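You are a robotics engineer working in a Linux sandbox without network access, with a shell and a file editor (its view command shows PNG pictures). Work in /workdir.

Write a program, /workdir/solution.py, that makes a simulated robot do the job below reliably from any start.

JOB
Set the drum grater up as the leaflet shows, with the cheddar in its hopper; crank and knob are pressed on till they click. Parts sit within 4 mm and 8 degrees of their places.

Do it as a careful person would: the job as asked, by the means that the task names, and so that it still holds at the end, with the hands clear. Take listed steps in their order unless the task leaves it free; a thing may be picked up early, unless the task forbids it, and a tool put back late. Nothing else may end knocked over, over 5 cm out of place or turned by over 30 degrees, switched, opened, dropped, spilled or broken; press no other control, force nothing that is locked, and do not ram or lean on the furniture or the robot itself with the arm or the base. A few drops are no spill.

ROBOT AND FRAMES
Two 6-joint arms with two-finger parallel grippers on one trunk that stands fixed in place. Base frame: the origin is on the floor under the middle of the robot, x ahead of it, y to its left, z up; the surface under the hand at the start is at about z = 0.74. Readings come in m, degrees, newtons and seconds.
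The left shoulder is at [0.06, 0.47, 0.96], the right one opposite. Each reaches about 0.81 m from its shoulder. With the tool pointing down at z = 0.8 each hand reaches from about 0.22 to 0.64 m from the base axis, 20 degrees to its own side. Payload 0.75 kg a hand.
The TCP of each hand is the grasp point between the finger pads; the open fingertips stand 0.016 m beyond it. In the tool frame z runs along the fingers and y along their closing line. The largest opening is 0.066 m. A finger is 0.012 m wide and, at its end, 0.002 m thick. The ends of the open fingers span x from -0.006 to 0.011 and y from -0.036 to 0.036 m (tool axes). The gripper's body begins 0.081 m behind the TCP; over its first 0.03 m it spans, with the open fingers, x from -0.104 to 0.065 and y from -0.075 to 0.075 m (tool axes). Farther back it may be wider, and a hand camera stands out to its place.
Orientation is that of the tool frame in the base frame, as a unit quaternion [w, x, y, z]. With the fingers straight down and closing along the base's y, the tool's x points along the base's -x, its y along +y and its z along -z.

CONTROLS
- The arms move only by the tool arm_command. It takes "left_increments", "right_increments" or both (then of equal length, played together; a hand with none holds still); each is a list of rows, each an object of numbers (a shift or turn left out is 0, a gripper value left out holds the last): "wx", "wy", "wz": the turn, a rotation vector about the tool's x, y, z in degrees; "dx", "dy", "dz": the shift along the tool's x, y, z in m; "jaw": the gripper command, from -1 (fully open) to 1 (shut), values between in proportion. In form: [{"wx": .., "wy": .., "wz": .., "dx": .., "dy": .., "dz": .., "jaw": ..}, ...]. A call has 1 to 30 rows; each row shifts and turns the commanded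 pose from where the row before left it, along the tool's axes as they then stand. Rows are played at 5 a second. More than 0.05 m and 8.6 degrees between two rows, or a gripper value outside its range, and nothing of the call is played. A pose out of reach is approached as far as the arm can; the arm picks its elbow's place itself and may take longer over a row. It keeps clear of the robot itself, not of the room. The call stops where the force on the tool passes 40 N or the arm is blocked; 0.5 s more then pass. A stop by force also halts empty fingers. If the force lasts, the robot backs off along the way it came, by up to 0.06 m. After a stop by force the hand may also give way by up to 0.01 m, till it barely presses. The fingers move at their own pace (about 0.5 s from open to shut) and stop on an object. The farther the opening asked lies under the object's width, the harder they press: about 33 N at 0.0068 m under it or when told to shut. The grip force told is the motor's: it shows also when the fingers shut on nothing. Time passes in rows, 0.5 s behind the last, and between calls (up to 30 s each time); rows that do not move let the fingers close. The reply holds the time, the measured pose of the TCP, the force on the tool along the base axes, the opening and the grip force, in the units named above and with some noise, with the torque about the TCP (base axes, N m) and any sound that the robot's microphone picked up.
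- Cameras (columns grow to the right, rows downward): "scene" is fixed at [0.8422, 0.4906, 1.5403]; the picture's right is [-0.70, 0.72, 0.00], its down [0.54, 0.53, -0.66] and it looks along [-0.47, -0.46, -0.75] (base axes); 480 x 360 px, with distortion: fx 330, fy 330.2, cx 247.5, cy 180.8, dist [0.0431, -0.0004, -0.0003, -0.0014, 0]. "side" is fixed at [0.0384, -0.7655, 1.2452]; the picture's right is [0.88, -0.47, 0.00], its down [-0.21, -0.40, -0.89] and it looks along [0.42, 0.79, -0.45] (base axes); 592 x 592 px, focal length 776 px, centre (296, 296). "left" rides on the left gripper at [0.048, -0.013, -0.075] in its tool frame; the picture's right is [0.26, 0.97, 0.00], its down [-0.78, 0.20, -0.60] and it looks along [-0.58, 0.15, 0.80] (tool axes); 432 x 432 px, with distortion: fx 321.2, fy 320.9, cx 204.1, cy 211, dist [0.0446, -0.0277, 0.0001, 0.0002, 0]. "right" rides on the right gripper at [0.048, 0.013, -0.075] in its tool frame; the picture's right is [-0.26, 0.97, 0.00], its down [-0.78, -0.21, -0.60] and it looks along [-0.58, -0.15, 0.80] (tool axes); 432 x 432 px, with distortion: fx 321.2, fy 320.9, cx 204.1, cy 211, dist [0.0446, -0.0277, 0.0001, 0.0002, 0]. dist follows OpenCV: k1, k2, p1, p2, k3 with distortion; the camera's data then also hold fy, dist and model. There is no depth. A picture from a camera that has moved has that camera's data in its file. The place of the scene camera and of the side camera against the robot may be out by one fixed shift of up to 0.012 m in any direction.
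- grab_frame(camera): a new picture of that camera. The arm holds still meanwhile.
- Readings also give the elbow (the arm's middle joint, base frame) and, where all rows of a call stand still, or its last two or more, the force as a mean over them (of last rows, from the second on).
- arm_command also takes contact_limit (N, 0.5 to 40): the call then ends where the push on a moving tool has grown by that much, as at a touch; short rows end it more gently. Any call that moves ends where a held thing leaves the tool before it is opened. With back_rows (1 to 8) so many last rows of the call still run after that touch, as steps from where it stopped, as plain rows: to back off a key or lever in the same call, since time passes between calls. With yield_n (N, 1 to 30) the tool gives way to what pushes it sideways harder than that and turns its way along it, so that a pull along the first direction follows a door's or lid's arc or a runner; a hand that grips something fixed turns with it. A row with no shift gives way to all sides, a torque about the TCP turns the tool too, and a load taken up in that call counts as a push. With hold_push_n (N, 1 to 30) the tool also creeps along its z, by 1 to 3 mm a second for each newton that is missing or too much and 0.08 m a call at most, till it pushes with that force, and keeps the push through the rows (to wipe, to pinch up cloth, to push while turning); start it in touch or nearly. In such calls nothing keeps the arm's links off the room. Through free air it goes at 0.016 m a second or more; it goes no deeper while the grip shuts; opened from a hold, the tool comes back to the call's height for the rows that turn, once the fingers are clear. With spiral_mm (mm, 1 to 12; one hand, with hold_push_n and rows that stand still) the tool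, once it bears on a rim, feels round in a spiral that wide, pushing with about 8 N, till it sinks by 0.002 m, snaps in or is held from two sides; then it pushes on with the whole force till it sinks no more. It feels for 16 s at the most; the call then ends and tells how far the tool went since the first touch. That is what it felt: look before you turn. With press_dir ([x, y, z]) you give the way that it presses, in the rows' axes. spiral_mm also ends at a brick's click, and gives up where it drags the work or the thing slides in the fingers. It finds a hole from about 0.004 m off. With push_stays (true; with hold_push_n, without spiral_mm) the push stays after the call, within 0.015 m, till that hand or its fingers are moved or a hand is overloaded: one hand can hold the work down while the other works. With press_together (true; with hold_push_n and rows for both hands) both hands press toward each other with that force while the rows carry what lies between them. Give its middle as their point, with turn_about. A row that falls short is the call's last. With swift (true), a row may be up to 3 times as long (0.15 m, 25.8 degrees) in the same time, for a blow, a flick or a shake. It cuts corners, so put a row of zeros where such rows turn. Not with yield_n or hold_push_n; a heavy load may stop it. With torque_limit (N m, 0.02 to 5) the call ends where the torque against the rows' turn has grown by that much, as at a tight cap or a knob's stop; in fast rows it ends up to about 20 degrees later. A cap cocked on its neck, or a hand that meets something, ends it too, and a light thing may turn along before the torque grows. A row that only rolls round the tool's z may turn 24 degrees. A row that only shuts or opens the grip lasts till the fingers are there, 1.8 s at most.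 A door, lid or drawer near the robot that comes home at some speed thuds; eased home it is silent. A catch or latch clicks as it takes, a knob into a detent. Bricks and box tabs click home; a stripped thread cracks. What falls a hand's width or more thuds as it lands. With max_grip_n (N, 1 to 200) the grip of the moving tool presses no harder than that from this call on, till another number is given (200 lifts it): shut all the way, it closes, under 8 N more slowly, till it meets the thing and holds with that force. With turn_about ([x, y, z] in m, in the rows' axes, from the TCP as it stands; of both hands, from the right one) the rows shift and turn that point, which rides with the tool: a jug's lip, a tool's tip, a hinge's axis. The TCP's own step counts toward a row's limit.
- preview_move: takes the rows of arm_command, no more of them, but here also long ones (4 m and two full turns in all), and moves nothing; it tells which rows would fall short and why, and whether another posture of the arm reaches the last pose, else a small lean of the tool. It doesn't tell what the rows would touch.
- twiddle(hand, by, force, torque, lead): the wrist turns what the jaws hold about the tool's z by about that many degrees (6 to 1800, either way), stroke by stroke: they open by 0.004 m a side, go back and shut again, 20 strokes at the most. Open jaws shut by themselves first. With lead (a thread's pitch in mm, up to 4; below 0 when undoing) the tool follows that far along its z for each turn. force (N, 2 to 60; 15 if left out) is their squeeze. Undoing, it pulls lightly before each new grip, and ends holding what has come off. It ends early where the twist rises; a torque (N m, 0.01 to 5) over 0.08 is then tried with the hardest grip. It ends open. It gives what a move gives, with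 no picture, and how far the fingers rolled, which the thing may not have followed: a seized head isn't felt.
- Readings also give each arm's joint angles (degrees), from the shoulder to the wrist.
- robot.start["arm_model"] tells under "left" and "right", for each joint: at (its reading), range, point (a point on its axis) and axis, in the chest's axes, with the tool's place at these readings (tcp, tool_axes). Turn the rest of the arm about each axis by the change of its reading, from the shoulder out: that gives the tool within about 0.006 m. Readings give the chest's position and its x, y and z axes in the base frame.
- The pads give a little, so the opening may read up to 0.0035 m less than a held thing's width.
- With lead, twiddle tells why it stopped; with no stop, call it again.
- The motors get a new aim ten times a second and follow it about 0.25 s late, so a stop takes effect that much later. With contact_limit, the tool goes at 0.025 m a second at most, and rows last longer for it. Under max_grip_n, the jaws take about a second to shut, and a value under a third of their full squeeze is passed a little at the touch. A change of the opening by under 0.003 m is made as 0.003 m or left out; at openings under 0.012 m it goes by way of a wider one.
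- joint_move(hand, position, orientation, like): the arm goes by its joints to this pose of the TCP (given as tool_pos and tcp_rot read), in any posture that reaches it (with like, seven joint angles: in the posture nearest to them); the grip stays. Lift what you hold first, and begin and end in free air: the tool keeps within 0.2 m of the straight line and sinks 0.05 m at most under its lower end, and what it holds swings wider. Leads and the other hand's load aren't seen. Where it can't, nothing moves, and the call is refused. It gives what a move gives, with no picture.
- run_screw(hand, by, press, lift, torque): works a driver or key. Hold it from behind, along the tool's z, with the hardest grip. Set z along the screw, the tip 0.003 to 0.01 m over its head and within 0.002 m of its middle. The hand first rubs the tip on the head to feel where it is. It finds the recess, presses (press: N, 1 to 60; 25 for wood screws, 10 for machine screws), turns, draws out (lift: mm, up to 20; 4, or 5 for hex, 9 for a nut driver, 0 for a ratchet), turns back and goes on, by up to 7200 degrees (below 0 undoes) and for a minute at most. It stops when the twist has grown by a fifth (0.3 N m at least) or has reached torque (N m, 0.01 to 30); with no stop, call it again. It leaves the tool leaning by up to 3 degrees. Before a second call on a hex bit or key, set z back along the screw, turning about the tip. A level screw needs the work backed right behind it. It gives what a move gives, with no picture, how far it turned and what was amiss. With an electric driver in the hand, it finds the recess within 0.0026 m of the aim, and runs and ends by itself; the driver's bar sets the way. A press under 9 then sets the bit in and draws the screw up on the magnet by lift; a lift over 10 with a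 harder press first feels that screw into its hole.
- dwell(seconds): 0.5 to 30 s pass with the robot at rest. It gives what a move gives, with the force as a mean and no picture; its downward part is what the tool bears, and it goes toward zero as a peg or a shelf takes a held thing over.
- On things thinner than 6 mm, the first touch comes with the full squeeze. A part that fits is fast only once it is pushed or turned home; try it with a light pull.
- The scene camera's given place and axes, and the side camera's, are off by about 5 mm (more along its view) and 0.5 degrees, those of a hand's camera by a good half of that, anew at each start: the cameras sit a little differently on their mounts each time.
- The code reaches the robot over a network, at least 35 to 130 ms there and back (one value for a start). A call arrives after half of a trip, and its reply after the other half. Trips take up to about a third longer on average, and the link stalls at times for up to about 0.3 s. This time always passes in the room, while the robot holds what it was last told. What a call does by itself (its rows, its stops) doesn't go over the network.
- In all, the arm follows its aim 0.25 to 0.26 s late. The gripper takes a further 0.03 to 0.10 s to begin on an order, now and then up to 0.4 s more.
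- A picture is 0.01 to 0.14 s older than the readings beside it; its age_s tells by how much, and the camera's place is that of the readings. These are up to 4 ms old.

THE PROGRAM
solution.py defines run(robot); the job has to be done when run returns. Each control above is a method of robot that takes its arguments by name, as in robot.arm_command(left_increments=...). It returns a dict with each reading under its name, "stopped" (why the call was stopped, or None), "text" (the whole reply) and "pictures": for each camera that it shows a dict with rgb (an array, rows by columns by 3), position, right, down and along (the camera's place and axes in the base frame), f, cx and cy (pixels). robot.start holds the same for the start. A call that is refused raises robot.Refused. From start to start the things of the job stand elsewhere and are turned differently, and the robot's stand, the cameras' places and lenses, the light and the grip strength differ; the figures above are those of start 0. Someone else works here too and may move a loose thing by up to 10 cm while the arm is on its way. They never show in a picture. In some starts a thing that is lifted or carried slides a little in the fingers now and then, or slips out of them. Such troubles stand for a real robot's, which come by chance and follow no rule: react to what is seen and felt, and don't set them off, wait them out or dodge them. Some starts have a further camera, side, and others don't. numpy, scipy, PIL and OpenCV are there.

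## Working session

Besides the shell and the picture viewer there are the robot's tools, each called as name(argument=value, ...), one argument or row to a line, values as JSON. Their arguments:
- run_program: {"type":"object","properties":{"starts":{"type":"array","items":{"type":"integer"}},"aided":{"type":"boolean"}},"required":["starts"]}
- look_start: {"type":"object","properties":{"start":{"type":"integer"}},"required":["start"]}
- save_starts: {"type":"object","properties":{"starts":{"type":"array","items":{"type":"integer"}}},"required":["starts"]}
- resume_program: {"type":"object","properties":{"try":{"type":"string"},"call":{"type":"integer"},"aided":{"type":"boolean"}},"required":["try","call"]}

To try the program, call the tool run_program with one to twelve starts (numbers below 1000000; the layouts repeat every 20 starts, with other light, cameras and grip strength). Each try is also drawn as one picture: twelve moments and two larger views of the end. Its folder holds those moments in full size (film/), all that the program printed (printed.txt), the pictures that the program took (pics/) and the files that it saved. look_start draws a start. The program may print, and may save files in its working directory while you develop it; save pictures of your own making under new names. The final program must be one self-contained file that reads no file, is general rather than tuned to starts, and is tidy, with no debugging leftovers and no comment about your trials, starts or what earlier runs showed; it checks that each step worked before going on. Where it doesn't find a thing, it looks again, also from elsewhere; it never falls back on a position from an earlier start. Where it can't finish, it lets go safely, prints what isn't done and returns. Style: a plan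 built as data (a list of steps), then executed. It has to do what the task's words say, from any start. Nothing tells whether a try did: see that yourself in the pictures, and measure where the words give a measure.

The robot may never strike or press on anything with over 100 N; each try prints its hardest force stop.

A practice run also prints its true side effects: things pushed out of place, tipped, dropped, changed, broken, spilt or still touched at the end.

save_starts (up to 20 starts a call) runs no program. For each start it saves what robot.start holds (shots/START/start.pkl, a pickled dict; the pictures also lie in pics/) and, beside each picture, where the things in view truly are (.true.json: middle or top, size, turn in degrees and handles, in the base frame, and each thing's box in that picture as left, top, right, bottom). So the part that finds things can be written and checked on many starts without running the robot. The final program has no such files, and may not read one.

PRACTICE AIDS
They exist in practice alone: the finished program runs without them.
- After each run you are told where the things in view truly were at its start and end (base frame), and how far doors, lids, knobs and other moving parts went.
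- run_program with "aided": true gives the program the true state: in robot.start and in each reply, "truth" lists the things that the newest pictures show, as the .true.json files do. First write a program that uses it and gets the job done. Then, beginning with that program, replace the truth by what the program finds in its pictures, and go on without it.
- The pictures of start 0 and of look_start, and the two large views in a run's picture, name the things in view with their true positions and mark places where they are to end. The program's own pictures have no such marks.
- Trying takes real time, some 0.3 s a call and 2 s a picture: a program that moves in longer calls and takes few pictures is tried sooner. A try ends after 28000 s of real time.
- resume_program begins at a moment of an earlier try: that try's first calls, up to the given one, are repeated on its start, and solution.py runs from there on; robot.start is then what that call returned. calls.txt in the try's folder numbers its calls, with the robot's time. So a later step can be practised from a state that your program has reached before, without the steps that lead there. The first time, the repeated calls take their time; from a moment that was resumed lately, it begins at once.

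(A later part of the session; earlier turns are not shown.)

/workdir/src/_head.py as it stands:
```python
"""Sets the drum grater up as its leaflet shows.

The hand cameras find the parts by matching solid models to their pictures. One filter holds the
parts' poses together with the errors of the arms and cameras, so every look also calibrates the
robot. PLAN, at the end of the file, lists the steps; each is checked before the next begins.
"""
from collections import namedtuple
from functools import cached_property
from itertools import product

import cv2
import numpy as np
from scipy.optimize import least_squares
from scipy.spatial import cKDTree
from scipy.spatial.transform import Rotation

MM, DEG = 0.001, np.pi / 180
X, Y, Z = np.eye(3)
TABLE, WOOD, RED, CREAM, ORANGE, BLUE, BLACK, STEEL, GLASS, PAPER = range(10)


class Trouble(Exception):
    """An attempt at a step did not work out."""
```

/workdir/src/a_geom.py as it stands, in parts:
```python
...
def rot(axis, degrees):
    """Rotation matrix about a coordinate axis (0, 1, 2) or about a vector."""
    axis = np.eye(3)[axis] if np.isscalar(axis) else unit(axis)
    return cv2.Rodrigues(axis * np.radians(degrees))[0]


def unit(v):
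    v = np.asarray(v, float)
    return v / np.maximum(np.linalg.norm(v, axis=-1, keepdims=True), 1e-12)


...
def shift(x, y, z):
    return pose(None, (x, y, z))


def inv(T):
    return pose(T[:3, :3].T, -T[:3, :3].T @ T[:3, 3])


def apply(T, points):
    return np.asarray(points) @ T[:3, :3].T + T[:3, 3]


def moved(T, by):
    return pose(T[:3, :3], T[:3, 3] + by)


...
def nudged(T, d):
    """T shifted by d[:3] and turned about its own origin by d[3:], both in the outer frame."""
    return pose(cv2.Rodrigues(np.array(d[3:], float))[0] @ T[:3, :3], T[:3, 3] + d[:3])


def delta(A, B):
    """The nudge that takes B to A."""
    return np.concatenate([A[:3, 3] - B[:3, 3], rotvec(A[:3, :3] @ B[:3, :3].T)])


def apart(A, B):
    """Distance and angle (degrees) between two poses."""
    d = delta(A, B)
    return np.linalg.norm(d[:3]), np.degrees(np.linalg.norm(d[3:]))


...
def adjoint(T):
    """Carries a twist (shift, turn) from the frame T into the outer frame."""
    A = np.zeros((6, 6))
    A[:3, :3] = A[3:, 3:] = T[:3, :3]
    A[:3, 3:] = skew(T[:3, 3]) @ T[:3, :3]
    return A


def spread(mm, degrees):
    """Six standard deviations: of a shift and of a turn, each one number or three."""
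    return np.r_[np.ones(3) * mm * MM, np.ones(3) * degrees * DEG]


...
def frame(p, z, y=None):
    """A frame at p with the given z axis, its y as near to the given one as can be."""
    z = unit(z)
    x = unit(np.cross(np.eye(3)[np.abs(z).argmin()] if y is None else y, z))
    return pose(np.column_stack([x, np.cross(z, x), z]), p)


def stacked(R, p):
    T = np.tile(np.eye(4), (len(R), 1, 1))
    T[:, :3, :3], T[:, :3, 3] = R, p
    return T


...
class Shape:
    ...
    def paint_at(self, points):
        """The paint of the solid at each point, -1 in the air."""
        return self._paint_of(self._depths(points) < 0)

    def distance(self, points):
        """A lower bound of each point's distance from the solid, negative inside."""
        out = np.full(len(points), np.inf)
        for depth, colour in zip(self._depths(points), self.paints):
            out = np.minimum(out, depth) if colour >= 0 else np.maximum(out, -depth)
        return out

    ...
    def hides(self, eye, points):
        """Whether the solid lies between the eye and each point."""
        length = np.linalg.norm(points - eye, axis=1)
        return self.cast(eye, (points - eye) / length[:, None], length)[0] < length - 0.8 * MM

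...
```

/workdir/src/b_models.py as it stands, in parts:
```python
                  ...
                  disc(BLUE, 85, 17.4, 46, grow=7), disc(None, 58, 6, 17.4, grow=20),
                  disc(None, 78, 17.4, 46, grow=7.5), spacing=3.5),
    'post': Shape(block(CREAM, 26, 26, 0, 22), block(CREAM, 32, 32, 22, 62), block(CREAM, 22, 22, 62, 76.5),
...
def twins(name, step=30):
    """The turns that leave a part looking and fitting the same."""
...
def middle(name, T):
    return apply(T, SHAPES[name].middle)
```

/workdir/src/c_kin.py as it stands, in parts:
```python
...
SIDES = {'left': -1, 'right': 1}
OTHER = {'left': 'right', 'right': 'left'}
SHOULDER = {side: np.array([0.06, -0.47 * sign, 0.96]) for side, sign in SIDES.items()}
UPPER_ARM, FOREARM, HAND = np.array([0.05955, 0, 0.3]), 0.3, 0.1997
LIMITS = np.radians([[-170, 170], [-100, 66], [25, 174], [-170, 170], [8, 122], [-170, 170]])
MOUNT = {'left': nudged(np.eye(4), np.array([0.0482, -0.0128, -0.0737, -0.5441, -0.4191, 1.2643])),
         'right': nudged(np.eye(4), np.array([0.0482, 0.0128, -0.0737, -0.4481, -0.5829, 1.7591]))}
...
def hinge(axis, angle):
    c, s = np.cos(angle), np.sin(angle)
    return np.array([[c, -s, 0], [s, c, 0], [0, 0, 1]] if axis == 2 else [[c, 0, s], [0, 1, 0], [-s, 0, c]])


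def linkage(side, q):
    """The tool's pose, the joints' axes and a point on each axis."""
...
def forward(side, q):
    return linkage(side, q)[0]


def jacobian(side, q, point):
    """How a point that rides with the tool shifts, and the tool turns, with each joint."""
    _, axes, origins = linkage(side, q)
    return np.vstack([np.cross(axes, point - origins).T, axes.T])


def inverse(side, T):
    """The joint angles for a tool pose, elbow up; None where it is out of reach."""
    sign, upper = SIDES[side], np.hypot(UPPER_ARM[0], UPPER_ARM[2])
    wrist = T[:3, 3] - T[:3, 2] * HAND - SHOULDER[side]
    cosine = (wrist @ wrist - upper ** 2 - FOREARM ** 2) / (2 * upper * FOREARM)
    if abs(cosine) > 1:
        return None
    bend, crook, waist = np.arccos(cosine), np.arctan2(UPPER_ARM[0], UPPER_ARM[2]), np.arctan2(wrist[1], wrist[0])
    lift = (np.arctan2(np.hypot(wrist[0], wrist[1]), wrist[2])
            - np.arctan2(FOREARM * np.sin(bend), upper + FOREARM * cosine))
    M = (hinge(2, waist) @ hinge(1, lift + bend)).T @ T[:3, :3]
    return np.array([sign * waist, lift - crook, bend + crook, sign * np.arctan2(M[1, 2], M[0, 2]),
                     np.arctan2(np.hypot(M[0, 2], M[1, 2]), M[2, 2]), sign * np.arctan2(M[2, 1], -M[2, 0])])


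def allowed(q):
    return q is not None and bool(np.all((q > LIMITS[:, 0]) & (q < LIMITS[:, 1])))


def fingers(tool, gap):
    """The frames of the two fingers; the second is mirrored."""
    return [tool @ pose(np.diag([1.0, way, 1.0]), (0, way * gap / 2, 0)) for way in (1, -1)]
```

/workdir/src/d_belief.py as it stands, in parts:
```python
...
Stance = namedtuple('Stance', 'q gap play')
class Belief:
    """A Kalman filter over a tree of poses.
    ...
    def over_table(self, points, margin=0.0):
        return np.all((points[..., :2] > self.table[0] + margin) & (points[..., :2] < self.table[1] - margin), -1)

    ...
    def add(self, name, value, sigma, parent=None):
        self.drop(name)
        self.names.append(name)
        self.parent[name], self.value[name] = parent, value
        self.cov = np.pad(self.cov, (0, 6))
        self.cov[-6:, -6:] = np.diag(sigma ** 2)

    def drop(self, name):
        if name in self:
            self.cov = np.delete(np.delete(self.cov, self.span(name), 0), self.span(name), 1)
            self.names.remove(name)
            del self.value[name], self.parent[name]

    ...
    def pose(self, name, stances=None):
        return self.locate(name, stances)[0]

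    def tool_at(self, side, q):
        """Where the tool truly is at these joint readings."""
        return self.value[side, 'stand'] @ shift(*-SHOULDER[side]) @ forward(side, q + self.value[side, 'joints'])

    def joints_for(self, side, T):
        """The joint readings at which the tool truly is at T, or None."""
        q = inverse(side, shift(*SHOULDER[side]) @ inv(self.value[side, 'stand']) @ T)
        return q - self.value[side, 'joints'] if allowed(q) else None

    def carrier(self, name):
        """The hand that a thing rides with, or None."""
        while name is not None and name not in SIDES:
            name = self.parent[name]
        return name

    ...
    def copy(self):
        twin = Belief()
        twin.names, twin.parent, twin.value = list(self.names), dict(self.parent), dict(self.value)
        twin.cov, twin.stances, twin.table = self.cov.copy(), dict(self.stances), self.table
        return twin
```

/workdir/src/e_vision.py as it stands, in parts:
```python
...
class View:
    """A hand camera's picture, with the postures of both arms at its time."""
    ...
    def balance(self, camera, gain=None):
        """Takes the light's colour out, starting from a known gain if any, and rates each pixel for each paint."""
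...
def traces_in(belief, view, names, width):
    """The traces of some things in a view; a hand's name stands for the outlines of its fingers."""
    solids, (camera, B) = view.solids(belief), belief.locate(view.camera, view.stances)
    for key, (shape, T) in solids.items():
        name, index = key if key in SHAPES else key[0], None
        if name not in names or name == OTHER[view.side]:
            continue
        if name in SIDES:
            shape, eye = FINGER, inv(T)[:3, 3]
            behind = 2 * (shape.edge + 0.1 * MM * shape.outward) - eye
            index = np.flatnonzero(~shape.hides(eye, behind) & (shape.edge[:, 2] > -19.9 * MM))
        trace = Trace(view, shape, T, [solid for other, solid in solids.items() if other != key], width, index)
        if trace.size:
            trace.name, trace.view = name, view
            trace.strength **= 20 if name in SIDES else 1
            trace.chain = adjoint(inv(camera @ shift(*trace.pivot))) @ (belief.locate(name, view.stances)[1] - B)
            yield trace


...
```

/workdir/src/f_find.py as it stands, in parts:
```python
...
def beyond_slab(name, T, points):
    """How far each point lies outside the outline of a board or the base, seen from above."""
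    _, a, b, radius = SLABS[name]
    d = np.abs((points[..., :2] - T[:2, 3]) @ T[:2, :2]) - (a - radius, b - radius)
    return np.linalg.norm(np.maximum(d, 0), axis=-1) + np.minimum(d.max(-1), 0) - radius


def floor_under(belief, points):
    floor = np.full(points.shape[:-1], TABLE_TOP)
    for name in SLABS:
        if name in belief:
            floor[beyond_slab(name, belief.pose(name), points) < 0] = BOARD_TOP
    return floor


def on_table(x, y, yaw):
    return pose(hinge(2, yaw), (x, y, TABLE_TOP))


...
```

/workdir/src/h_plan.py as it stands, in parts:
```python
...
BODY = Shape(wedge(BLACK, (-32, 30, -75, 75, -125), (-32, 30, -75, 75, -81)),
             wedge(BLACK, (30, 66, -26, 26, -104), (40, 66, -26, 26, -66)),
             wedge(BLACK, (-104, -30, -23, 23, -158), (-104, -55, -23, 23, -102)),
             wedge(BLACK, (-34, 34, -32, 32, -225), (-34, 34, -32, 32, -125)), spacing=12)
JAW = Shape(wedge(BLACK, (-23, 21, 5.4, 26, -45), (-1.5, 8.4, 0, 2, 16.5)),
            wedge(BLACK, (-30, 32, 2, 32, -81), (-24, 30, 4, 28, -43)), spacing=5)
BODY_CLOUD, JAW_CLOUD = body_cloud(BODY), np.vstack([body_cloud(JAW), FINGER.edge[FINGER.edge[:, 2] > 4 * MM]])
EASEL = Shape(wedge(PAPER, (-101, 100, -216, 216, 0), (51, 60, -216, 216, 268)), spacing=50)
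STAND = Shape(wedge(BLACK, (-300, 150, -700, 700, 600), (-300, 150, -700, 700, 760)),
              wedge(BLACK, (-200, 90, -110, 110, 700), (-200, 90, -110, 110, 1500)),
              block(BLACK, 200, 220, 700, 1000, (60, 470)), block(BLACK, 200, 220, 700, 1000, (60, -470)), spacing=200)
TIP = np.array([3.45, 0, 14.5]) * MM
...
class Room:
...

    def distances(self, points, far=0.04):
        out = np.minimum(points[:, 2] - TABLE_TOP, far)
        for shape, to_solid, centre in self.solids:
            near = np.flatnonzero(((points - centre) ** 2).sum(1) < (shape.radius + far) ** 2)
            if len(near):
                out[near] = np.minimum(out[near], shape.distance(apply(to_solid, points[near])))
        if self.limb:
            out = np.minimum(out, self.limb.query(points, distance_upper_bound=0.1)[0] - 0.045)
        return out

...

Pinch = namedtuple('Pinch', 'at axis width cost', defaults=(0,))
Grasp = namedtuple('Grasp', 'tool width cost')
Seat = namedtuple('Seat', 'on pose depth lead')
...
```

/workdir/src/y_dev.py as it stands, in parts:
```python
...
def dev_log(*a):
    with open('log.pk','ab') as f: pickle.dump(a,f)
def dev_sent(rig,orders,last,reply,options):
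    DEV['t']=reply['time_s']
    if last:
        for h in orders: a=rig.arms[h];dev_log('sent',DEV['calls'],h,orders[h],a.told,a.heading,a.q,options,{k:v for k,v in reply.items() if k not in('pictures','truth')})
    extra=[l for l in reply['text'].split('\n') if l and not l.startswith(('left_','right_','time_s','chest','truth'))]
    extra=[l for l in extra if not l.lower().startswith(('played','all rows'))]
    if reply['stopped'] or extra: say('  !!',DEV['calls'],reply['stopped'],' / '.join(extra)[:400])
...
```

```bash
cd /workdir && python3 - <<'E'
import re
p='src/c_kin.py';s=open(p).read()
a=s.index('def inverse');b=s.index('def fingers')
s=s[:a]+'''def inverse(side, T):
    """The joint angles, elbow up, for a tool pose or a stack of them; NaN where a pose is out of reach."""
    sign, upper, crook = SIDES[side], np.linalg.norm(UPPER_ARM), np.arctan2(UPPER_ARM[0], UPPER_ARM[2])
    x, y, z = np.moveaxis(T[..., :3, 3] - T[..., :3, 2] * HAND - SHOULDER[side], -1, 0)
    cosine = np.clip((x * x + y * y + z * z - upper ** 2 - FOREARM ** 2) / (2 * upper * FOREARM), -1, 1)
    bend, waist = np.arccos(cosine), np.arctan2(y, x)
    lift = np.arctan2(np.hypot(x, y), z) - np.arctan2(FOREARM * np.sin(bend), upper + FOREARM * cosine)
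    u, v, w = np.moveaxis(T[..., :3, :3], (-2, -1), (0, 1))
    u, v = u * np.cos(waist) + v * np.sin(waist), v * np.cos(waist) - u * np.sin(waist)
    u, w = u * np.cos(lift + bend) - w * np.sin(lift + bend), w * np.cos(lift + bend) + u * np.sin(lift + bend)
    q = np.stack([sign * waist, lift - crook, bend + crook, sign * np.arctan2(v[2], u[2]),
                  np.arctan2(np.hypot(u[2], v[2]), w[2]), sign * np.arctan2(w[1], -w[0])], -1)
    return np.where(allowed(q)[..., None], q, np.nan)


def allowed(q):
    return np.all((q > LIMITS[:, 0]) & (q < LIMITS[:, 1]), -1)


'''+s[b:]
open(p,'w').write(s)
p='src/d_belief.py';s=open(p).read()
a=s.index('    def joints_for');b=s.index('    def carrier')
s=s[:a]+'''    def joints_for(self, side, T):
        """The joint readings at which the tool truly is at T."""
        return inverse(side, shift(*SHOULDER[side]) @ inv(self.value[side, 'stand']) @ T) - self.value[side, 'joints']

'''+s[b:]
open(p,'w').write(s)
p='src/a_geom.py';s=open(p).read()
s=s.replace("    return pose(T[:3, :3], T[:3, 3] + by)\n","    T = T.copy()\n    T[..., :3, 3] += by\n    return T\n")
open(p,'w').write(s)
p='src/e_vision.py';s=open(p).read()
s=s.replace("""        if name not in names or name == OTHER[view.side]:
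            continue
""","""        x, y, z = np.abs(apply(T, shape.middle))
        if name not in names or name == OTHER[view.side] or max(x, y) > 0.72 * z + 1.25 * shape.radius:
            continue
""")
open(p,'w').write(s)
E
cat > src/g_rig.py <<'E'
# ---------------------------------------------------------------- moving

OPEN = 0.066
STIFFNESS = np.array([100, 265, 227, 30, 37, 10])
SCATTER = np.radians([0.11, 0.17, 0.2, 0.17, 0.17, 0.2])


def lead(side, q, heading):
    """How far the command has to run ahead of joints that head one way, against weight and friction."""
    tool, axes, origins = linkage(side, q)
    weight = -np.cross(axes, origins[3] + 0.1 * tool[:3, 2] - origins)[:, 2]
    friction = np.array([0.16, 0.32 + 1.66 * abs(weight[1]), 0.46, 0.16, 0.28, 0.19])
    return np.radians(heading * friction - weight * np.array([0, 2.4, 1.8, 4, 2, 0]))


class Arm:
    """One arm's latest readings, and the joint angles that it was last told."""

    def __init__(self, side, reading):
        self.side, self.gain, self.anchor = side, None, np.full(6, 9.0)
        self.read(reading)
        self.forget()

    def forget(self):
        """The robot has set the command itself; it is learnt anew from where the joints come to rest."""
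        self.told, self.lessons = self.q + 0.5 * lead(self.side, self.q, 0), np.zeros(6)

    def read(self, reading):
        """The joints read coarsely, so they are sharpened with the tool's pose."""
        q = np.radians(reading[self.side + '_joint angles'])[[0, 1, 3, 4, 5, 6]]
        tool = pose(Rotation.from_quat(np.roll(reading[self.side + '_tcp_rot'], -1)).as_matrix(),
                    reading[self.side + '_tool_pos'])
        sigma = spread(0.2, 0.08)
        J = jacobian(self.side, q, tool[:3, 3]) / sigma[:, None]
        miss = delta(tool, forward(self.side, q)) / sigma
        self.q = q + np.linalg.solve(J.T @ J + np.eye(6) / (0.04 * DEG) ** 2, J.T @ miss)
        self.gap, self.force = reading[self.side + '_finger_gap'], np.array(reading[self.side + '_wrist_force'])

    def orders(self, path):
        """The commands that make the joints follow a path and wait at its end."""
        heading, orders = np.zeros(6), []
        for before, q in zip([self.q, *path], path):
            heading = np.clip(heading + (q - before) / (0.1 * DEG), -1, 1)
            orders.append(q + lead(self.side, q, heading))
        return orders + orders[-1:] * 2

    def rows(self, orders):
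        rows = []
        for q in orders:
            q = np.clip(q, LIMITS[:, 0] - 5 * DEG, LIMITS[:, 1] + 5 * DEG)
            count = int(max(np.array(apart(forward(self.side, self.told), forward(self.side, q))) / (0.045, 8))) + 1
            poses = [forward(self.side, between) for between in np.linspace(self.told, q, count + 1)]
            for A, B in zip(poses, poses[1:]):
                step = delta(inv(A) @ B, np.eye(4)) / spread(1000, 1)
                rows.append(dict(zip(('dx', 'dy', 'dz', 'wx', 'wy', 'wz'), step.tolist())))
            self.told = q
        return rows


def paced(side, waypoints, speed):
    """One posture for each row along straight lines in the joints, easing in and out."""
    fine = np.vstack([np.linspace(a, b, 12) for a, b in zip(waypoints, waypoints[1:])])
    tools = [forward(side, q) for q in fine]
    steps = [max(*(np.array(apart(A, B)) / (speed / 5, 40 * speed)), np.abs(a - b).max() / (50 * speed * DEG))
             for A, B, a, b in zip(tools, tools[1:], fine, fine[1:])]
    along = np.r_[0, np.cumsum(steps)]
    count = int(along[-1]) + (3 if along[-1] > 1 else 1)
    pace = np.minimum(1, 0.4 * np.minimum(np.arange(count) + 1, count - np.arange(count)))
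    return list(np.transpose([np.interp(pace.cumsum() / pace.sum() * along[-1], along, column) for column in fine.T]))


class Rig:
    """The robot, with what is believed of it and of the things before it."""

    def __init__(self, robot):
        self.robot, self.belief, self.plays, self.heard, self.doubtful = robot, Belief(), 0, '', set()
        self.arms = {side: Arm(side, robot.start) for side in SIDES}
        self.note_stances()

    def note_stances(self):
        belief = self.belief
        for side, arm in self.arms.items():
            if np.abs(arm.q - arm.anchor).max() > 3 * DEG:
                self.plays, arm.anchor = self.plays + 1, arm.q
                belief.add(('play', self.plays), np.eye(4), spread(0.4, 0.12))
                belief.stances[side] = Stance(arm.q, arm.gap, ('play', self.plays))
            belief.stances[side] = Stance(arm.q, arm.gap, belief.stances[side].play)
        for name in set(belief.names) - {stance.play for stance in belief.stances.values()}:
            if name[0] == 'play' and name[1] < self.plays - 14:
                belief.drop(name)

    def send(self, orders, gaps=None, rest=0, **options):
        """Plays each arm's commands and some rows of rest; raises Trouble where the robot stops."""
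        rows = {side: self.arms[side].rows(qs) for side, qs in orders.items()}
        count = max(map(len, rows.values())) + rest
        for part in rows.values():
            part += [dict(dx=0.0) for _ in range(count - len(part))]
        for side, gap in (gaps or {}).items():
            rows[side][0]['jaw'] = float(np.clip(1 - 2 * gap / OPEN, -1, 1))
        for first in range(0, count, 30):
            increments = {side + '_increments': part[first:first + 30] for side, part in rows.items()}
            reply = self.robot.arm_command(**increments, **options)
            self.heard += reply['text']
            for arm in self.arms.values():
                arm.read(reply)
            self.note_stances()
            dev_sent(self, orders, first + 30 >= count, reply, options)  #DEV
            if reply['stopped']:
                for side in orders:
                    self.arms[side].forget()
                raise Trouble(f'the arm stopped: {reply["stopped"]}')

    def follow(self, side, waypoints, speed=0.16, gap=None):
        """Goes through free air, ends with slack joints, and learns from how far they missed."""
        arm, goal = self.arms[side], waypoints[-1]
        moving = np.abs(goal - arm.q) > 0.1 * DEG
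        orders = arm.orders(paced(side, [arm.q, *waypoints], speed)) + [goal + lead(side, goal, 0)]
        self.send({side: orders}, None if gap is None else {side: gap})
        dev_log('follow', side, len(orders), goal, arm.q, moving, orders[-2] - orders[-1])  #DEV
        if apart(forward(side, goal), forward(side, arm.q))[0] > (0.015 if arm.lessons[1:3].all() else 0.03):
            self.relax(side)
            raise Trouble('the arm is held up')
        arm.lessons += moving
        arm.told = arm.told + moving * (arm.q - goal) / np.clip(arm.lessons, 1, 4)

    def relax(self, *sides):
        """Takes all push out of the arms."""
        slack = {side: self.arms[side].q + lead(side, self.arms[side].q, 0) for side in sides}
        self.send({side: np.linspace(self.arms[side].told, q, 4)[1:] for side, q in slack.items()})

    def line(self, side, goal):
        """Joint waypoints along which the tool goes straight to a goal."""
        here = self.belief.pose(side)
        play = inv(here) @ self.belief.tool_at(side, self.arms[side].q)
        path = self.belief.joints_for(side, np.array([nudged(here, delta(goal, here) * k / 4) @ play for k in (1, 2, 3, 4)]))
        if np.isnan(path).any():
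            raise Trouble('the way is out of reach')
        return list(path)

    def slide(self, side, goal, speed=0.06, gap=None):
        self.follow(side, self.line(side, goal), speed, gap)

    def steer(self, side, goal, where, sigma, tries=5):
        """Corrects the tool till it lies at the goal, to within sigma in the axes of a frame that rides with it."""
        arm, weigh = self.arms[side], adjoint(pose(where[:3, :3].T)) / sigma[:, None]
        for _ in range(tries):
            here = self.belief.pose(side) @ inv(goal) @ where
            miss, J = weigh @ delta(where, here), weigh @ jacobian(side, arm.q, here[:3, 3])
            say('   steer', miss * sigma / spread(1, 1))  #DEV
            if np.abs(miss).max() < 1:
                break

            def outcome(joints):
                """Joints stick and slip, so each one that is moved adds its scatter."""
                step = np.zeros(6)
                step[joints] = np.linalg.lstsq(J[:, joints], miss, rcond=None)[0]
                return np.sum((miss - J @ step) ** 2) + np.sum((J * joints * SCATTER) ** 2), step

            _, step = min((outcome(np.array(joints)) for joints in product((False, True), repeat=6) if any(joints)),
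                          key=lambda pair: pair[0])
            self.follow(side, [arm.q + step])

    def grip(self, side, gap, force=200):
        self.send({side: []}, {side: gap}, rest=3, max_grip_n=force)

    def look(self, side):
        view = View(side, self.robot.grab_frame(camera=side)['pictures'][side], self.belief.stances)
        view.balance(self.belief.pose(view.camera), self.arms[side].gain)
        return view


E
python3 - <<'E'
p='/workdir/src/h_plan.py';s=open(p).read()
a=s.index('TIP =')
s=s[:a]+'''TIP = np.array([3.45, 0, 13.5]) * MM
HOME = np.radians([20, -25, 105, 0, 85, 0])


class Room:
    """What one arm has to keep clear of."""

    def __init__(self, belief, side, without=()):
        self.belief, self.side, self.limb = belief, side, None
        solids = {name: (EASEL if name == 'leaflet' else SHAPES[name], belief.pose(name))
                  for name in belief.things if name not in without and belief.carrier(name) != side}
        solids['stand'] = STAND, np.eye(4)
        if OTHER[side] not in without:
            q, gap, _ = belief.stances[OTHER[side]]
            tool = belief.tool_at(OTHER[side], q)
            solids.update(enumerate([(BODY, tool)] + [(JAW, T) for T in fingers(tool, gap)]))
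            self.limb = cKDTree(np.linspace(*linkage(OTHER[side], q)[2][2:4], 16))
        self.solids = {name: (shape, inv(T), apply(T, shape.middle)) for name, (shape, T) in solids.items()}
        held = [apply(inv(belief.pose(side)) @ belief.pose(name), SHAPES[name].edge[::3])
                for name in belief.things if belief.carrier(name) == side and name not in without]
        self.load = np.vstack([np.zeros((0, 3))] + held)

    def distances(self, points, far=0.04):
        out = np.minimum(points[:, 2] - TABLE_TOP, far)
        for shape, to_solid, centre in self.solids.values():
            near = np.flatnonzero(((points - centre) ** 2).sum(1) < (shape.radius + far) ** 2)
            if len(near):
                out[near] = np.minimum(out[near], shape.distance(apply(to_solid, points[near])))
        if self.limb:
            out = np.minimum(out, self.limb.query(points, distance_upper_bound=0.14)[0] - 0.045)
        return out

    def margin(self, tool, gap):
        """The fingers' and the load's least distance from anything; the gripper's body has to keep further off."""
        jaws = np.vstack([apply(T, JAW_CLOUD) for T in fingers(tool, gap)] + [apply(tool, self.load)])
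        return min(self.distances(jaws).min(), self.distances(apply(tool, BODY_CLOUD)).min() - 6 * MM)

    def margin_at(self, q, gap):
        forearm = self.distances(np.linspace(*linkage(self.side, q)[2][2:4], 10), 0.09).min() - 0.05
        return min(forearm, self.margin(self.belief.tool_at(self.side, q), gap))

    def in_sight(self, eye, points, without=()):
        seen = np.ones(len(points), bool)
        for name, (shape, to_solid, _) in self.solids.items():
            if name not in without:
                seen &= ~shape.hides(apply(to_solid, eye), apply(to_solid, points))
        return seen

    def route(self, start, goal, gap):
        """Joint waypoints from start to goal that keep well clear, as far as the two ends let them, or None."""
        ends = [(self.belief.tool_at(self.side, q), self.margin_at(q, gap)) for q in (start, goal)]

        def free(q):
            tool = self.belief.tool_at(self.side, q)
            wanted = min(margin - 2 * MM + 0.2 * max(apart(tool, T)[0] - 0.01, 0) for T, margin in ends)
            return self.margin_at(q, gap) > min(wanted, 0.025)

        def passable(a, b):
            count = int(np.abs(a - b) @ (0.6, 0.6, 0.4, 0.2, 0.2, 0.1) / 0.02) + 2
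            return all(free(a + (b - a) * share) for share in RANDOM.permutation(np.linspace(0, 1, count)))

        def lifted(T, height):
            away = np.r_[RANDOM.normal(size=2) * height / 3, height] - T[:3, 2] * RANDOM.uniform(0, height)
            return self.belief.joints_for(self.side, moved(T, away))

        def length(path):
            return sum(np.linalg.norm((a - b) * (2, 2, 1.5, 1, 1, 0.7)) for a, b in zip(path, path[1:]))

        paths = [[start, goal]]
        for height in np.repeat((0.03, 0.06, 0.1, 0.15, 0.22), 8):
            up, down = (lifted(T, height) for T, _ in ends)
            over = (start + goal) / 2 + RANDOM.normal(size=6) * height - (0, 3 * height, 0, 0, 0, 0)
            for between in ([up], [down], [over], [up, down], [up, over, down], [up, HOME, down]):
                if allowed(np.array(between)).all():
                    paths.append([start, *between, goal])
        for path in sorted(paths, key=length):
            if all(map(free, path[1:-1])) and all(passable(a, b) for a, b in zip(path, path[1:])):
                return path[1:]
        return None


def strain(q):
    """A cost that grows toward the stretched elbow, the straight wrist and the joints' limits."""
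    room = np.minimum(q - LIMITS[:, 0], LIMITS[:, 1] - q) / np.radians([20, 15, 35, 30, 25, 20])
    return np.nan_to_num(2 * np.sum(np.maximum(1 - room, 0) ** 2, -1) + 0.1 * q[..., 3] ** 2, nan=np.inf)


def viewpoint(belief, side, points, distance, avoid=(), rise=45, prefer=None, without=()):
    """The cost and posture in which a hand's camera best sees some points, from another side than the eyes to avoid."""
    room, centre = Room(belief, side, [name for name in without if name in SIDES]), points.mean(0)
    here, gap, _ = belief.stances[side]
    aim = frame(MOUNT[side][:3, 3], MOUNT[side][:3, :3] @ (0, -0.2, 1), Y)
    reach, height, bearing, roll = np.array(list(product((1, 1.3, 1.7), range(10, 90, 15), range(0, 360, 15), (-40, 0, 40)))).T
    R = Rotation.from_euler('ZYZ', np.c_[bearing, 90 + height, roll], degrees=True).as_matrix()
    ways = -R[:, :, 2]
    eyes = centre + ways * distance * reach[:, None]
    q = belief.joints_for(side, stacked(R, eyes) @ inv(aim))
    costs = (strain(q) + (reach - 1) + ((height - rise) / 45) ** 2 + 0.2 * np.abs(np.nan_to_num(q) - here).max(1)
             + sum(4 * np.maximum(np.abs(ways @ unit(eye - centre)) - 0.4, 0) ** 2 for eye in avoid)
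             + (0 if prefer is None else 2 * (1 - np.abs(ways @ prefer))))
    best = (np.inf, None)
    for k in np.argsort(costs):
        if costs[k] < best[0] and room.margin_at(q[k], gap if len(room.load) else OPEN) > 0.028:
            cost = costs[k] + 4 * (1 - room.in_sight(eyes[k], points, without).mean())
            best = min(best, (cost, q[k]), key=lambda pair: pair[0])
    return best


def travel(rig, side, q, gap=None):
    """Takes an arm to a posture by a clear way; an idle other arm that is in the way goes home first."""
    belief, arm, other = rig.belief, rig.arms[side], OTHER[side]
    width, room = max(arm.gap, gap or 0), Room(belief, side)
    crowded = room.margin_at(q, width) < min(Room(belief, side, [other]).margin_at(q, width), 0.025)
    path = None if crowded else room.route(arm.q, q, width)
    if path is None and other not in belief.parent.values() and np.abs(rig.arms[other].q - HOME).max() > 0.1:
        way_home = Room(belief, other).route(rig.arms[other].q, HOME, rig.arms[other].gap)
        if way_home:
            rig.follow(other, way_home)
            path = Room(belief, side).route(arm.q, q, width)
    if path is None:
        raise Trouble('no clear way was found')
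    rig.follow(side, path, gap=gap)


'''
open(p,'w').write(s)
E
cat > src/i_grasp.py <<'E'
# ---------------------------------------------------------------- grips and seats

Pinch = namedtuple('Pinch', 'at axis width cost', defaults=(0,))
Grasp = namedtuple('Grasp', 'tool width cost')
Move = namedtuple('Move', 'side grasp start end final')
Seat = namedtuple('Seat', 'on pose out depth nose drop', defaults=((0, 0, 0), 0))
BACK_OFF, HOVER, LIFT = 0.045, 0.016, 0.03

# Where the fingertips may close on a part (mm in its own frame), and along which line.
PINCHES = {
    'base': [Pinch((40, 0, 21), X, 41), Pinch((40, 0, 21), Y, 41)],
    'bowl': [Pinch((42.8, 0, 33), rot(1, 7) @ X, 3.5)],
    'post': [Pinch((0, 0, 45), X, 32)],
    'barrel': [Pinch((0, 0, 80), Y, 48), Pinch((0, 0, 87), X, 48, 1.5), Pinch((0, 0, 9), X, 38, 1),
               Pinch((0, 0, 9), Y, 38, 1)],
    'drum': [Pinch((0, 0, 7), X, 58), Pinch((0, 0, 40), X, 50, 0.3)],
    'crank': [Pinch((13, 0, 5), Z, 10), Pinch((0, 0, 7), Y, 15, 0.5), Pinch((31, 0, 20), X, 8, 1)],
    'knob': [Pinch((0, 0, 19), X, 24)],
    'hopper': [Pinch((0, 0, 31), X, 46)],
    'cheddar': [Pinch((0, 0, 33), X, 31.6), Pinch((0, 0, 21), X, 31.6)],
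    'pusher': [Pinch((0, 0, 52), X, 22, 0.3), Pinch((0, 0, 29), X, 34)],
}

# A part's place on the one below it, the way out of it in the part's own frame, how deep it goes in from
# the first touch, the point of it that has to find the way in, and how far it is left to slide by itself.
SEATS = {
    'bowl': Seat('base', shift(-0.038, 0, 0.012), Z, 0.004),
    'post': Seat('base', shift(0.040, 0, 0.012), Z, 0.022),
    'barrel': Seat('post', shift(0, 0, 0.062), Z, 0.016),
    'drum': Seat('barrel', pose(rot(1, 90), (-0.049, 0, 0.050)), -Z, 0.068, (0, 0, 0.082)),
    'crank': Seat('drum', shift(0.031, 0, 0.094), Z, 0.013, (-0.031, 0, 0)),
    'knob': Seat('crank', shift(0.031, 0, 0.010), Z, 0.020),
    'hopper': Seat('barrel', shift(0, 0, 0.082), Z, 0.010),
    'cheddar': Seat('hopper', shift(0, 0, -0.008), Z, 0.060, drop=0.038),
    'pusher': Seat('hopper', shift(0, 0, 0.034), Z, 0.018),
}


def opening(width):
    return min(width + 0.016, OPEN)


@lru_cache
def grasps(name):
    """The tool poses, in a part's frame, in which the fingers can come to close on it."""
    found = []
    for pinch, way, angle in product(PINCHES[name], (1, -1), range(0, 360, 10)):
        if way > 0 or name not in (*SQUARE, 'knob'):
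            level = frame(np.array(pinch.at) * MM, np.cross(pinch.axis, X if pinch.axis[1] else Y), way * pinch.axis)
            tool = level @ pose(hinge(1, angle * DEG)) @ shift(*-TIP)
            hand = np.vstack([BODY_CLOUD] + [apply(T, JAW_CLOUD) for T in fingers(np.eye(4), opening(pinch.width * MM))])
            coming = np.vstack([apply(tool @ shift(0, 0, -back), hand) for back in (0, 0.01, 0.02, 0.03)])
            closed = np.vstack([apply(T, JAW_CLOUD) for T in fingers(tool, pinch.width * MM)])
            if SHAPES[name].distance(coming).min() > 3 * MM and SHAPES[name].distance(closed).min() > -1.2 * MM:
                found.append(Grasp(tool, pinch.width * MM, pinch.cost))
    return found


def layovers(belief, name):
    """Poses at free spots in which a part may be put down on its way."""
    radius, area = SHAPES[name].radius, TABLE_GRID[::3, ::3].reshape(-1, 2)
    room = Room(belief, 'left', (name, 'right', *BOARDS))
    free = np.min([room.distances(np.c_[area, np.full(len(area), 0.77)] , 0.15, floor=False) - 0.035,
                   beyond_slab('base', belief.pose('base'), area) - 0.04,
                   np.linalg.norm(area - workplace(belief)[:2, 3], axis=1) - 0.125]
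                  + [np.abs(beyond_slab(board, belief.pose(board), area)) - 0.005 for board in BOARDS], 0) > radius
    area = area[free & belief.over_table(area, radius + 0.03)]
    wishes = [middle(name, belief.pose(name))[:2]] + [(x, y * sign) for x, y in ((0.34, 0.3), (0.42, 0.5)) for sign in (1, -1)]
    spots = {tuple(area[np.linalg.norm(area - wish, axis=1).argmin()]) for wish in wishes if len(area)}
    poses = []
    for spot, rest in product(spots, RESTS[name][:2]):
        for yaw in range(0, 360 // len(twins(name)) * (1 + (name == 'cheddar')) if rest is UPRIGHT else 360, 30):
            T = pose(rot(2, yaw) @ rest)
            height = floor_under(belief, np.array([spot]))[0] - apply(T, SHAPES[name].corners)[:, 2].min()
            poses.append(moved(T, np.r_[spot - middle(name, T)[:2], height]))
    return poses


def workplace(belief):
    """Where the base is best worked on: between the boards and near the robot, turned as in the leaflet."""
    room = np.min([beyond_slab(board, belief.pose(board), TABLE_AREA) for board in BOARDS], 0)
    cost = (np.linalg.norm(TABLE_AREA - (0.37, 0.03), axis=1) + 5 * np.maximum(0.11 - room, 0)
            + ~belief.over_table(TABLE_AREA, 0.09))
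    return on_table(*TABLE_AREA[cost.argmin()], -np.pi / 2)


def plan_move(belief, name, goals, out=LIFT * Z):
    """The first of the moves that bring a part most easily to one of its goals, or with none to a free spot.

    The places are joined by the grasps that suit both; a grasp is checked in full only once it is chosen.
    """
    holder, options, turns = belief.carrier(name), list(grasps(name)), np.array(twins(name, 15))
    if holder:
        options.insert(0, Grasp(inv(belief.value[name]), belief.stances[holder].gap, 0))
    places = np.array([belief.pose(name), *goals, *layovers(belief, name)])
    is_goal = (np.arange(len(places)) > 0) & (np.arange(len(places)) <= (len(goals) or np.inf))
    lifts = np.where(is_goal[:, None], out, LIFT * Z)
    tools = places[:, None, None] @ turns[:, None] @ np.array([grasp.tool for grasp in options])
    lowest = (tools[..., 2, :3] @ BODY.corners.T).min(-1) + tools[..., 2, 3]
    costs = np.stack([np.max([strain(belief.joints_for(side, T)) for T in
                              (tools, tools @ shift(0, 0, -BACK_OFF), moved(tools, lifts[:, None, None]))], 0)
                      + np.where(lowest < TABLE_TOP + 8 * MM, np.inf, [grasp.cost / 2 + 1.5 for grasp in options])
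                      for side in SIDES], 2)
    checked = np.zeros(costs.shape, bool)
    if holder:
        costs[0], checked[0] = np.inf, True
        costs[0, 0, list(SIDES).index(holder), 0] = 0
    rooms = [Room(belief, side, (name, OTHER[side])) for side in SIDES]

    def links_of(place):
        return (best[place] + best).reshape(len(best), -1).min(1)

    best = costs.min(1)
    links = np.array([links_of(place) for place in range(len(places))])
    for _ in range(1500):
        totals, before = dijkstra(np.where(np.isinf(links), 0, links), indices=0, return_predecessors=True)
        chain = [np.where(is_goal, totals, np.inf).argmin()]
        if chain == [0]:
            break
        while chain[0]:
            chain.insert(0, before[chain[0]])
        legs = []
        for a, b in zip(chain, chain[1:]):
            hand, k = np.unravel_index((best[a] + best[b]).argmin(), best.shape[1:])
            legs += [(place, costs[place, :, hand, k].argmin(), hand, k) for place in (a, b)]
        if all(checked[leg] for leg in legs):
            (_, first, hand, k), (place, second, _, _) = legs[:2]
            say('plan', name, chain, list(SIDES)[hand], [round(costs[leg], 2) for leg in legs], 'tool', tools[0, first, k, :3, 2], tools[place, second, k, :3, 2], options[k].width)  #DEV
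            return Move(list(SIDES)[hand], options[k], turns[first], places[place] @ turns[second], is_goal[place])
        for leg in {leg for leg in legs if not checked[leg]}:
            place, turn, hand, k = leg
            T, gap = tools[place, turn, k], opening(options[k].width)
            margin = min(rooms[hand].margin(U, gap) for U in (T, T @ shift(0, 0, -0.02), moved(T, lifts[place])))
            needed = -MM if holder and k == 0 else 1.5 * MM
            costs[leg] += np.inf if margin < needed else (max(9 * MM - margin, 0) / (6 * MM)) ** 2
            checked[leg], best[place] = True, costs[place].min(0)
            links[place] = links[:, place] = links_of(place)
    raise Trouble(f'there is no way to handle the {name}')


E
python3 - <<'E'
p='/workdir/src/h_plan.py';s=open(p).read()
s=s.replace("""    def distances(self, points, far=0.04):
        out = np.minimum(points[:, 2] - TABLE_TOP, far)""","""    def distances(self, points, far=0.04, floor=True):
        out = np.minimum(points[:, 2] - TABLE_TOP * floor, far)""")
open(p,'w').write(s)
p='/workdir/src/_head.py';s=open(p).read()
s=s.replace("import cached_property","import cached_property, lru_cache").replace("from scipy.spatial import cKDTree","from scipy.sparse.csgraph import dijkstra\nfrom scipy.spatial import cKDTree")
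open(p,'w').write(s)
E
cat > t17.py <<'E'
from dev import *
for s in map(int,sys.argv[1:]):
    b=pickle.load(open(f'sv/{s}/belief.pkl','rb'));b.value['base']=workplace(b);print('START',s)
    for n,seat in SEATS.items():
        t=time.process_time();G=[b.pose(seat.on)@T@seat.pose for T in (twins('drum') if n=='crank' else [np.eye(4)])];out=G[0][:3,:3]@seat.out
        try: m=plan_move(b,n,[moved(g,out*seat.drop) for g in G],out*(seat.depth-seat.drop+HOVER))
        except Trouble as e: print(e)
        if time.process_time()-t>3:print('   ',round(time.process_time()-t,1))
        b.value[n]=min(G,key=lambda g:g[2,0])
print({n:len(grasps(n)) for n in PINCHES})
E
python3 t17.py 15 6 | sed 's/np.float64//g;s/np.int..//g'
```

```text
START 15Traceback (most recent call last):
  File "/workdir/t17.py", line 6, in <module>
    try: m=plan_move(b,n,[moved(g,out*seat.drop) for g in G],out*(seat.depth-seat.drop+HOVER))
           ~~~~~~~~~^^^^^^^^^^^^^^^^^^^^^^^^^^^^^^^^^^^^^^^^^^^^^^^^^^^^^^^^^^^^^^^^^^^^^^^^^^
  File "/workdir/src/i_grasp.py", line 98, in plan_move
    tools = places[:, None, None] @ turns[:, None] @ np.array([grasp.tool for grasp in options])
            ~~~~~~~~~~~~~~~~~~~~~~~~~~~~~~~~~~~~~~~^~~~~~~~~~~~~~~~~~~~~~~~~~~~~~~~~~~~~~~~~~~~~
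ValueError: matmul: Input operand 1 has a mismatch in its core dimension 0, with gufunc signature (n?,k),(k,m?)->(n?,m?) (size 0 is different from 4)
```

```bash
cd /workdir && cat > t18.py <<'E'
from dev import *
name='bowl';pinch=PINCHES[name][0]
print([ (x,SHAPES[name].paint_at(np.array([[x*MM,0,.033]]))[0]) for x in np.arange(40,46,.5)])
for angle in range(0,360,20):
    level = frame(np.array(pinch.at) * MM, np.cross(pinch.axis, X if pinch.axis[1] else Y), pinch.axis)
    tool = level @ pose(hinge(1, angle * DEG)) @ shift(*-TIP)
    hand = np.vstack([BODY_CLOUD] + [apply(T, JAW_CLOUD) for T in fingers(np.eye(4), opening(pinch.width * MM))])
    coming = np.vstack([apply(tool @ shift(0, 0, -back), hand) for back in (0, 0.01, 0.02, 0.03)])
    closed = np.vstack([apply(T, JAW_CLOUD) for T in fingers(tool, pinch.width * MM)])
    print(angle,tool[:3,2],SHAPES[name].distance(coming).min()*1e3,SHAPES[name].distance(closed).min()*1e3)
E
python3 t18.py | sed 's/np.float64//g;s/np.int..//g'
```

```text
[((40.0), (-1)), ((40.5), (-1)), ((41.0), (5)), ((41.5), (5)), ((42.0), (5)), ((42.5), (5)), ((43.0), (5)), ((43.5), (5)), ((44.0), (5)), ((44.5), (-1)), ((45.0), (-1)), ((45.5), (-1))]
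0 [0.12 0.   0.99] -1.7986079910770059 -1.4369674026966095
20 [ 0.11 -0.34  0.93] -1.7609724309295416 -1.3772249221801758
40 [ 0.09 -0.64  0.76] -1.7315112054347992 -1.314207911491394
60 [ 0.06 -0.87  0.5 ] -1.9069332629442215 -1.4399662613868713
80 [ 0.02 -0.98  0.17] -1.6832277178764343 -1.6014128923416138
100 [-0.02 -0.98 -0.17] -1.6503110527992249 -1.483287662267685
120 [-0.06 -0.87 -0.5 ] -1.5547685325145721 -1.6475319862365723
140 [-0.09 -0.64 -0.76] 0.10236725211143494 -1.2904293835163116
160 [-0.11 -0.34 -0.93] 0.01790747046470642 -0.6110705435276031
180 [-0.12 -0.   -0.99] 0.03700330853462219 -0.5484260618686676
200 [-0.11  0.34 -0.93] 0.07009506225585938 -1.100786030292511
220 [-0.09  0.64 -0.76] -0.3999881446361542 -1.3606362044811249
240 [-0.06  0.87 -0.5 ] -1.5837512910366058 -1.5005730092525482
260 [-0.02  0.98 -0.17] -1.636553555727005 -1.5300139784812927
280 [0.02 0.98 0.17] -1.7087757587432861 -1.5287548303604126
300 [0.06 0.87 0.5 ] -1.984570175409317 -1.6577653586864471
320 [0.09 0.64 0.76] -1.850152388215065 -1.9984599202871323
340 [0.11 0.34 0.93] -1.62991089746356 -1.974359154701233
```

```bash
cd /workdir && sed -i 's/disc(None, 78, 17.4, 46, grow=7.5)/disc(None, 78, 17.4, 60, grow=11.2)/' src/b_models.py && sed -i 's/> -1.2 \* MM/> -1.5 * MM/' src/i_grasp.py && python3 t17.py 15 6 | sed 's/np.float64//g;s/np.int..//g'
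```

```text
START 15
plan bowl [(0), (1)] left [(1.5), (1.5)] tool [ 0.21 -0.03 -0.98] [ 0.12 -0.17 -0.98] 0.0035
plan post [(0), (1)] right [(1.5), (1.5)] tool [-0.16 -0.05 -0.99] [ 0.    0.17 -0.98] 0.032
plan barrel [(0), (1)] left [(1.51), (1.51)] tool [-0.07  0.33 -0.94] [ 0.   -0.34 -0.94] 0.048
plan drum [(0), (1)] left [(1.54), (2.57)] tool [ 0.13 -0.17 -0.98] [-0.   -0.17 -0.98] 0.058
plan crank [(0), (2)] right [(2.0), (2.0)] tool [-0.02  0.16 -0.99] [-0.    0.17 -0.98] 0.008
plan knob [(0), (1)] right [(1.56), (1.54)] tool [-0.    0.19 -0.98] [-0.    0.17 -0.98] 0.024
plan hopper [(0), (1)] right [(1.5), (1.51)] tool [-0.18  0.04 -0.98] [ 0.    0.17 -0.98] 0.046
plan cheddar [(0), (1)] right [(1.51), (1.68)] tool [ 0.01 -0.34 -0.94] [ 0.    0.34 -0.94] 0.0316
plan pusher [(0), (1)] right [(1.65), (1.66)] tool [-0.34 -0.01 -0.94] [ 0.    0.34 -0.94] 0.022
START 6
plan bowl [(0), (1)] left [(1.5), (1.5)] tool [-0.2   0.02 -0.98] [ 0.14 -0.16 -0.98] 0.0035
plan post [(0), (1)] right [(1.5), (1.5)] tool [-0.11 -0.14 -0.98] [ 0.    0.17 -0.98] 0.032
plan barrel [(0), (1)] left [(1.5), (1.51)] tool [-0.27  0.21 -0.94] [ 0.   -0.34 -0.94] 0.048
plan drum [(0), (1)] left [(1.65), (2.61)] tool [ 0.06 -0.48 -0.87] [-0.   -0.5  -0.87] 0.058
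plan crank [(0), (2)] right [(2.0), (2.0)] tool [ 0.    0.19 -0.98] [-0.    0.17 -0.98] 0.008
plan knob [(0), (1)] right [(1.63), (1.54)] tool [-0.09  0.18 -0.98] [-0.    0.17 -0.98] 0.024
plan hopper [(0), (1)] right [(1.5), (1.86)] tool [ 0.16 -0.05 -0.99] [ 0.98 -0.    0.17] 0.046
plan cheddar [(0), (1)] right [(1.51), (2.07)] tool [-0.32  0.19 -0.93] [ 0.94 -0.   -0.34] 0.0316
plan pusher [(0), (1)] right [(1.65), (1.66)] tool [-0.34  0.01 -0.94] [ 0.    0.34 -0.94] 0.022
{'base': 58, 'bowl': 12, 'post': 36, 'barrel': 128, 'drum': 66, 'crank': 115, 'knob': 36, 'hopper': 36, 'cheddar': 72, 'pusher': 24}
```

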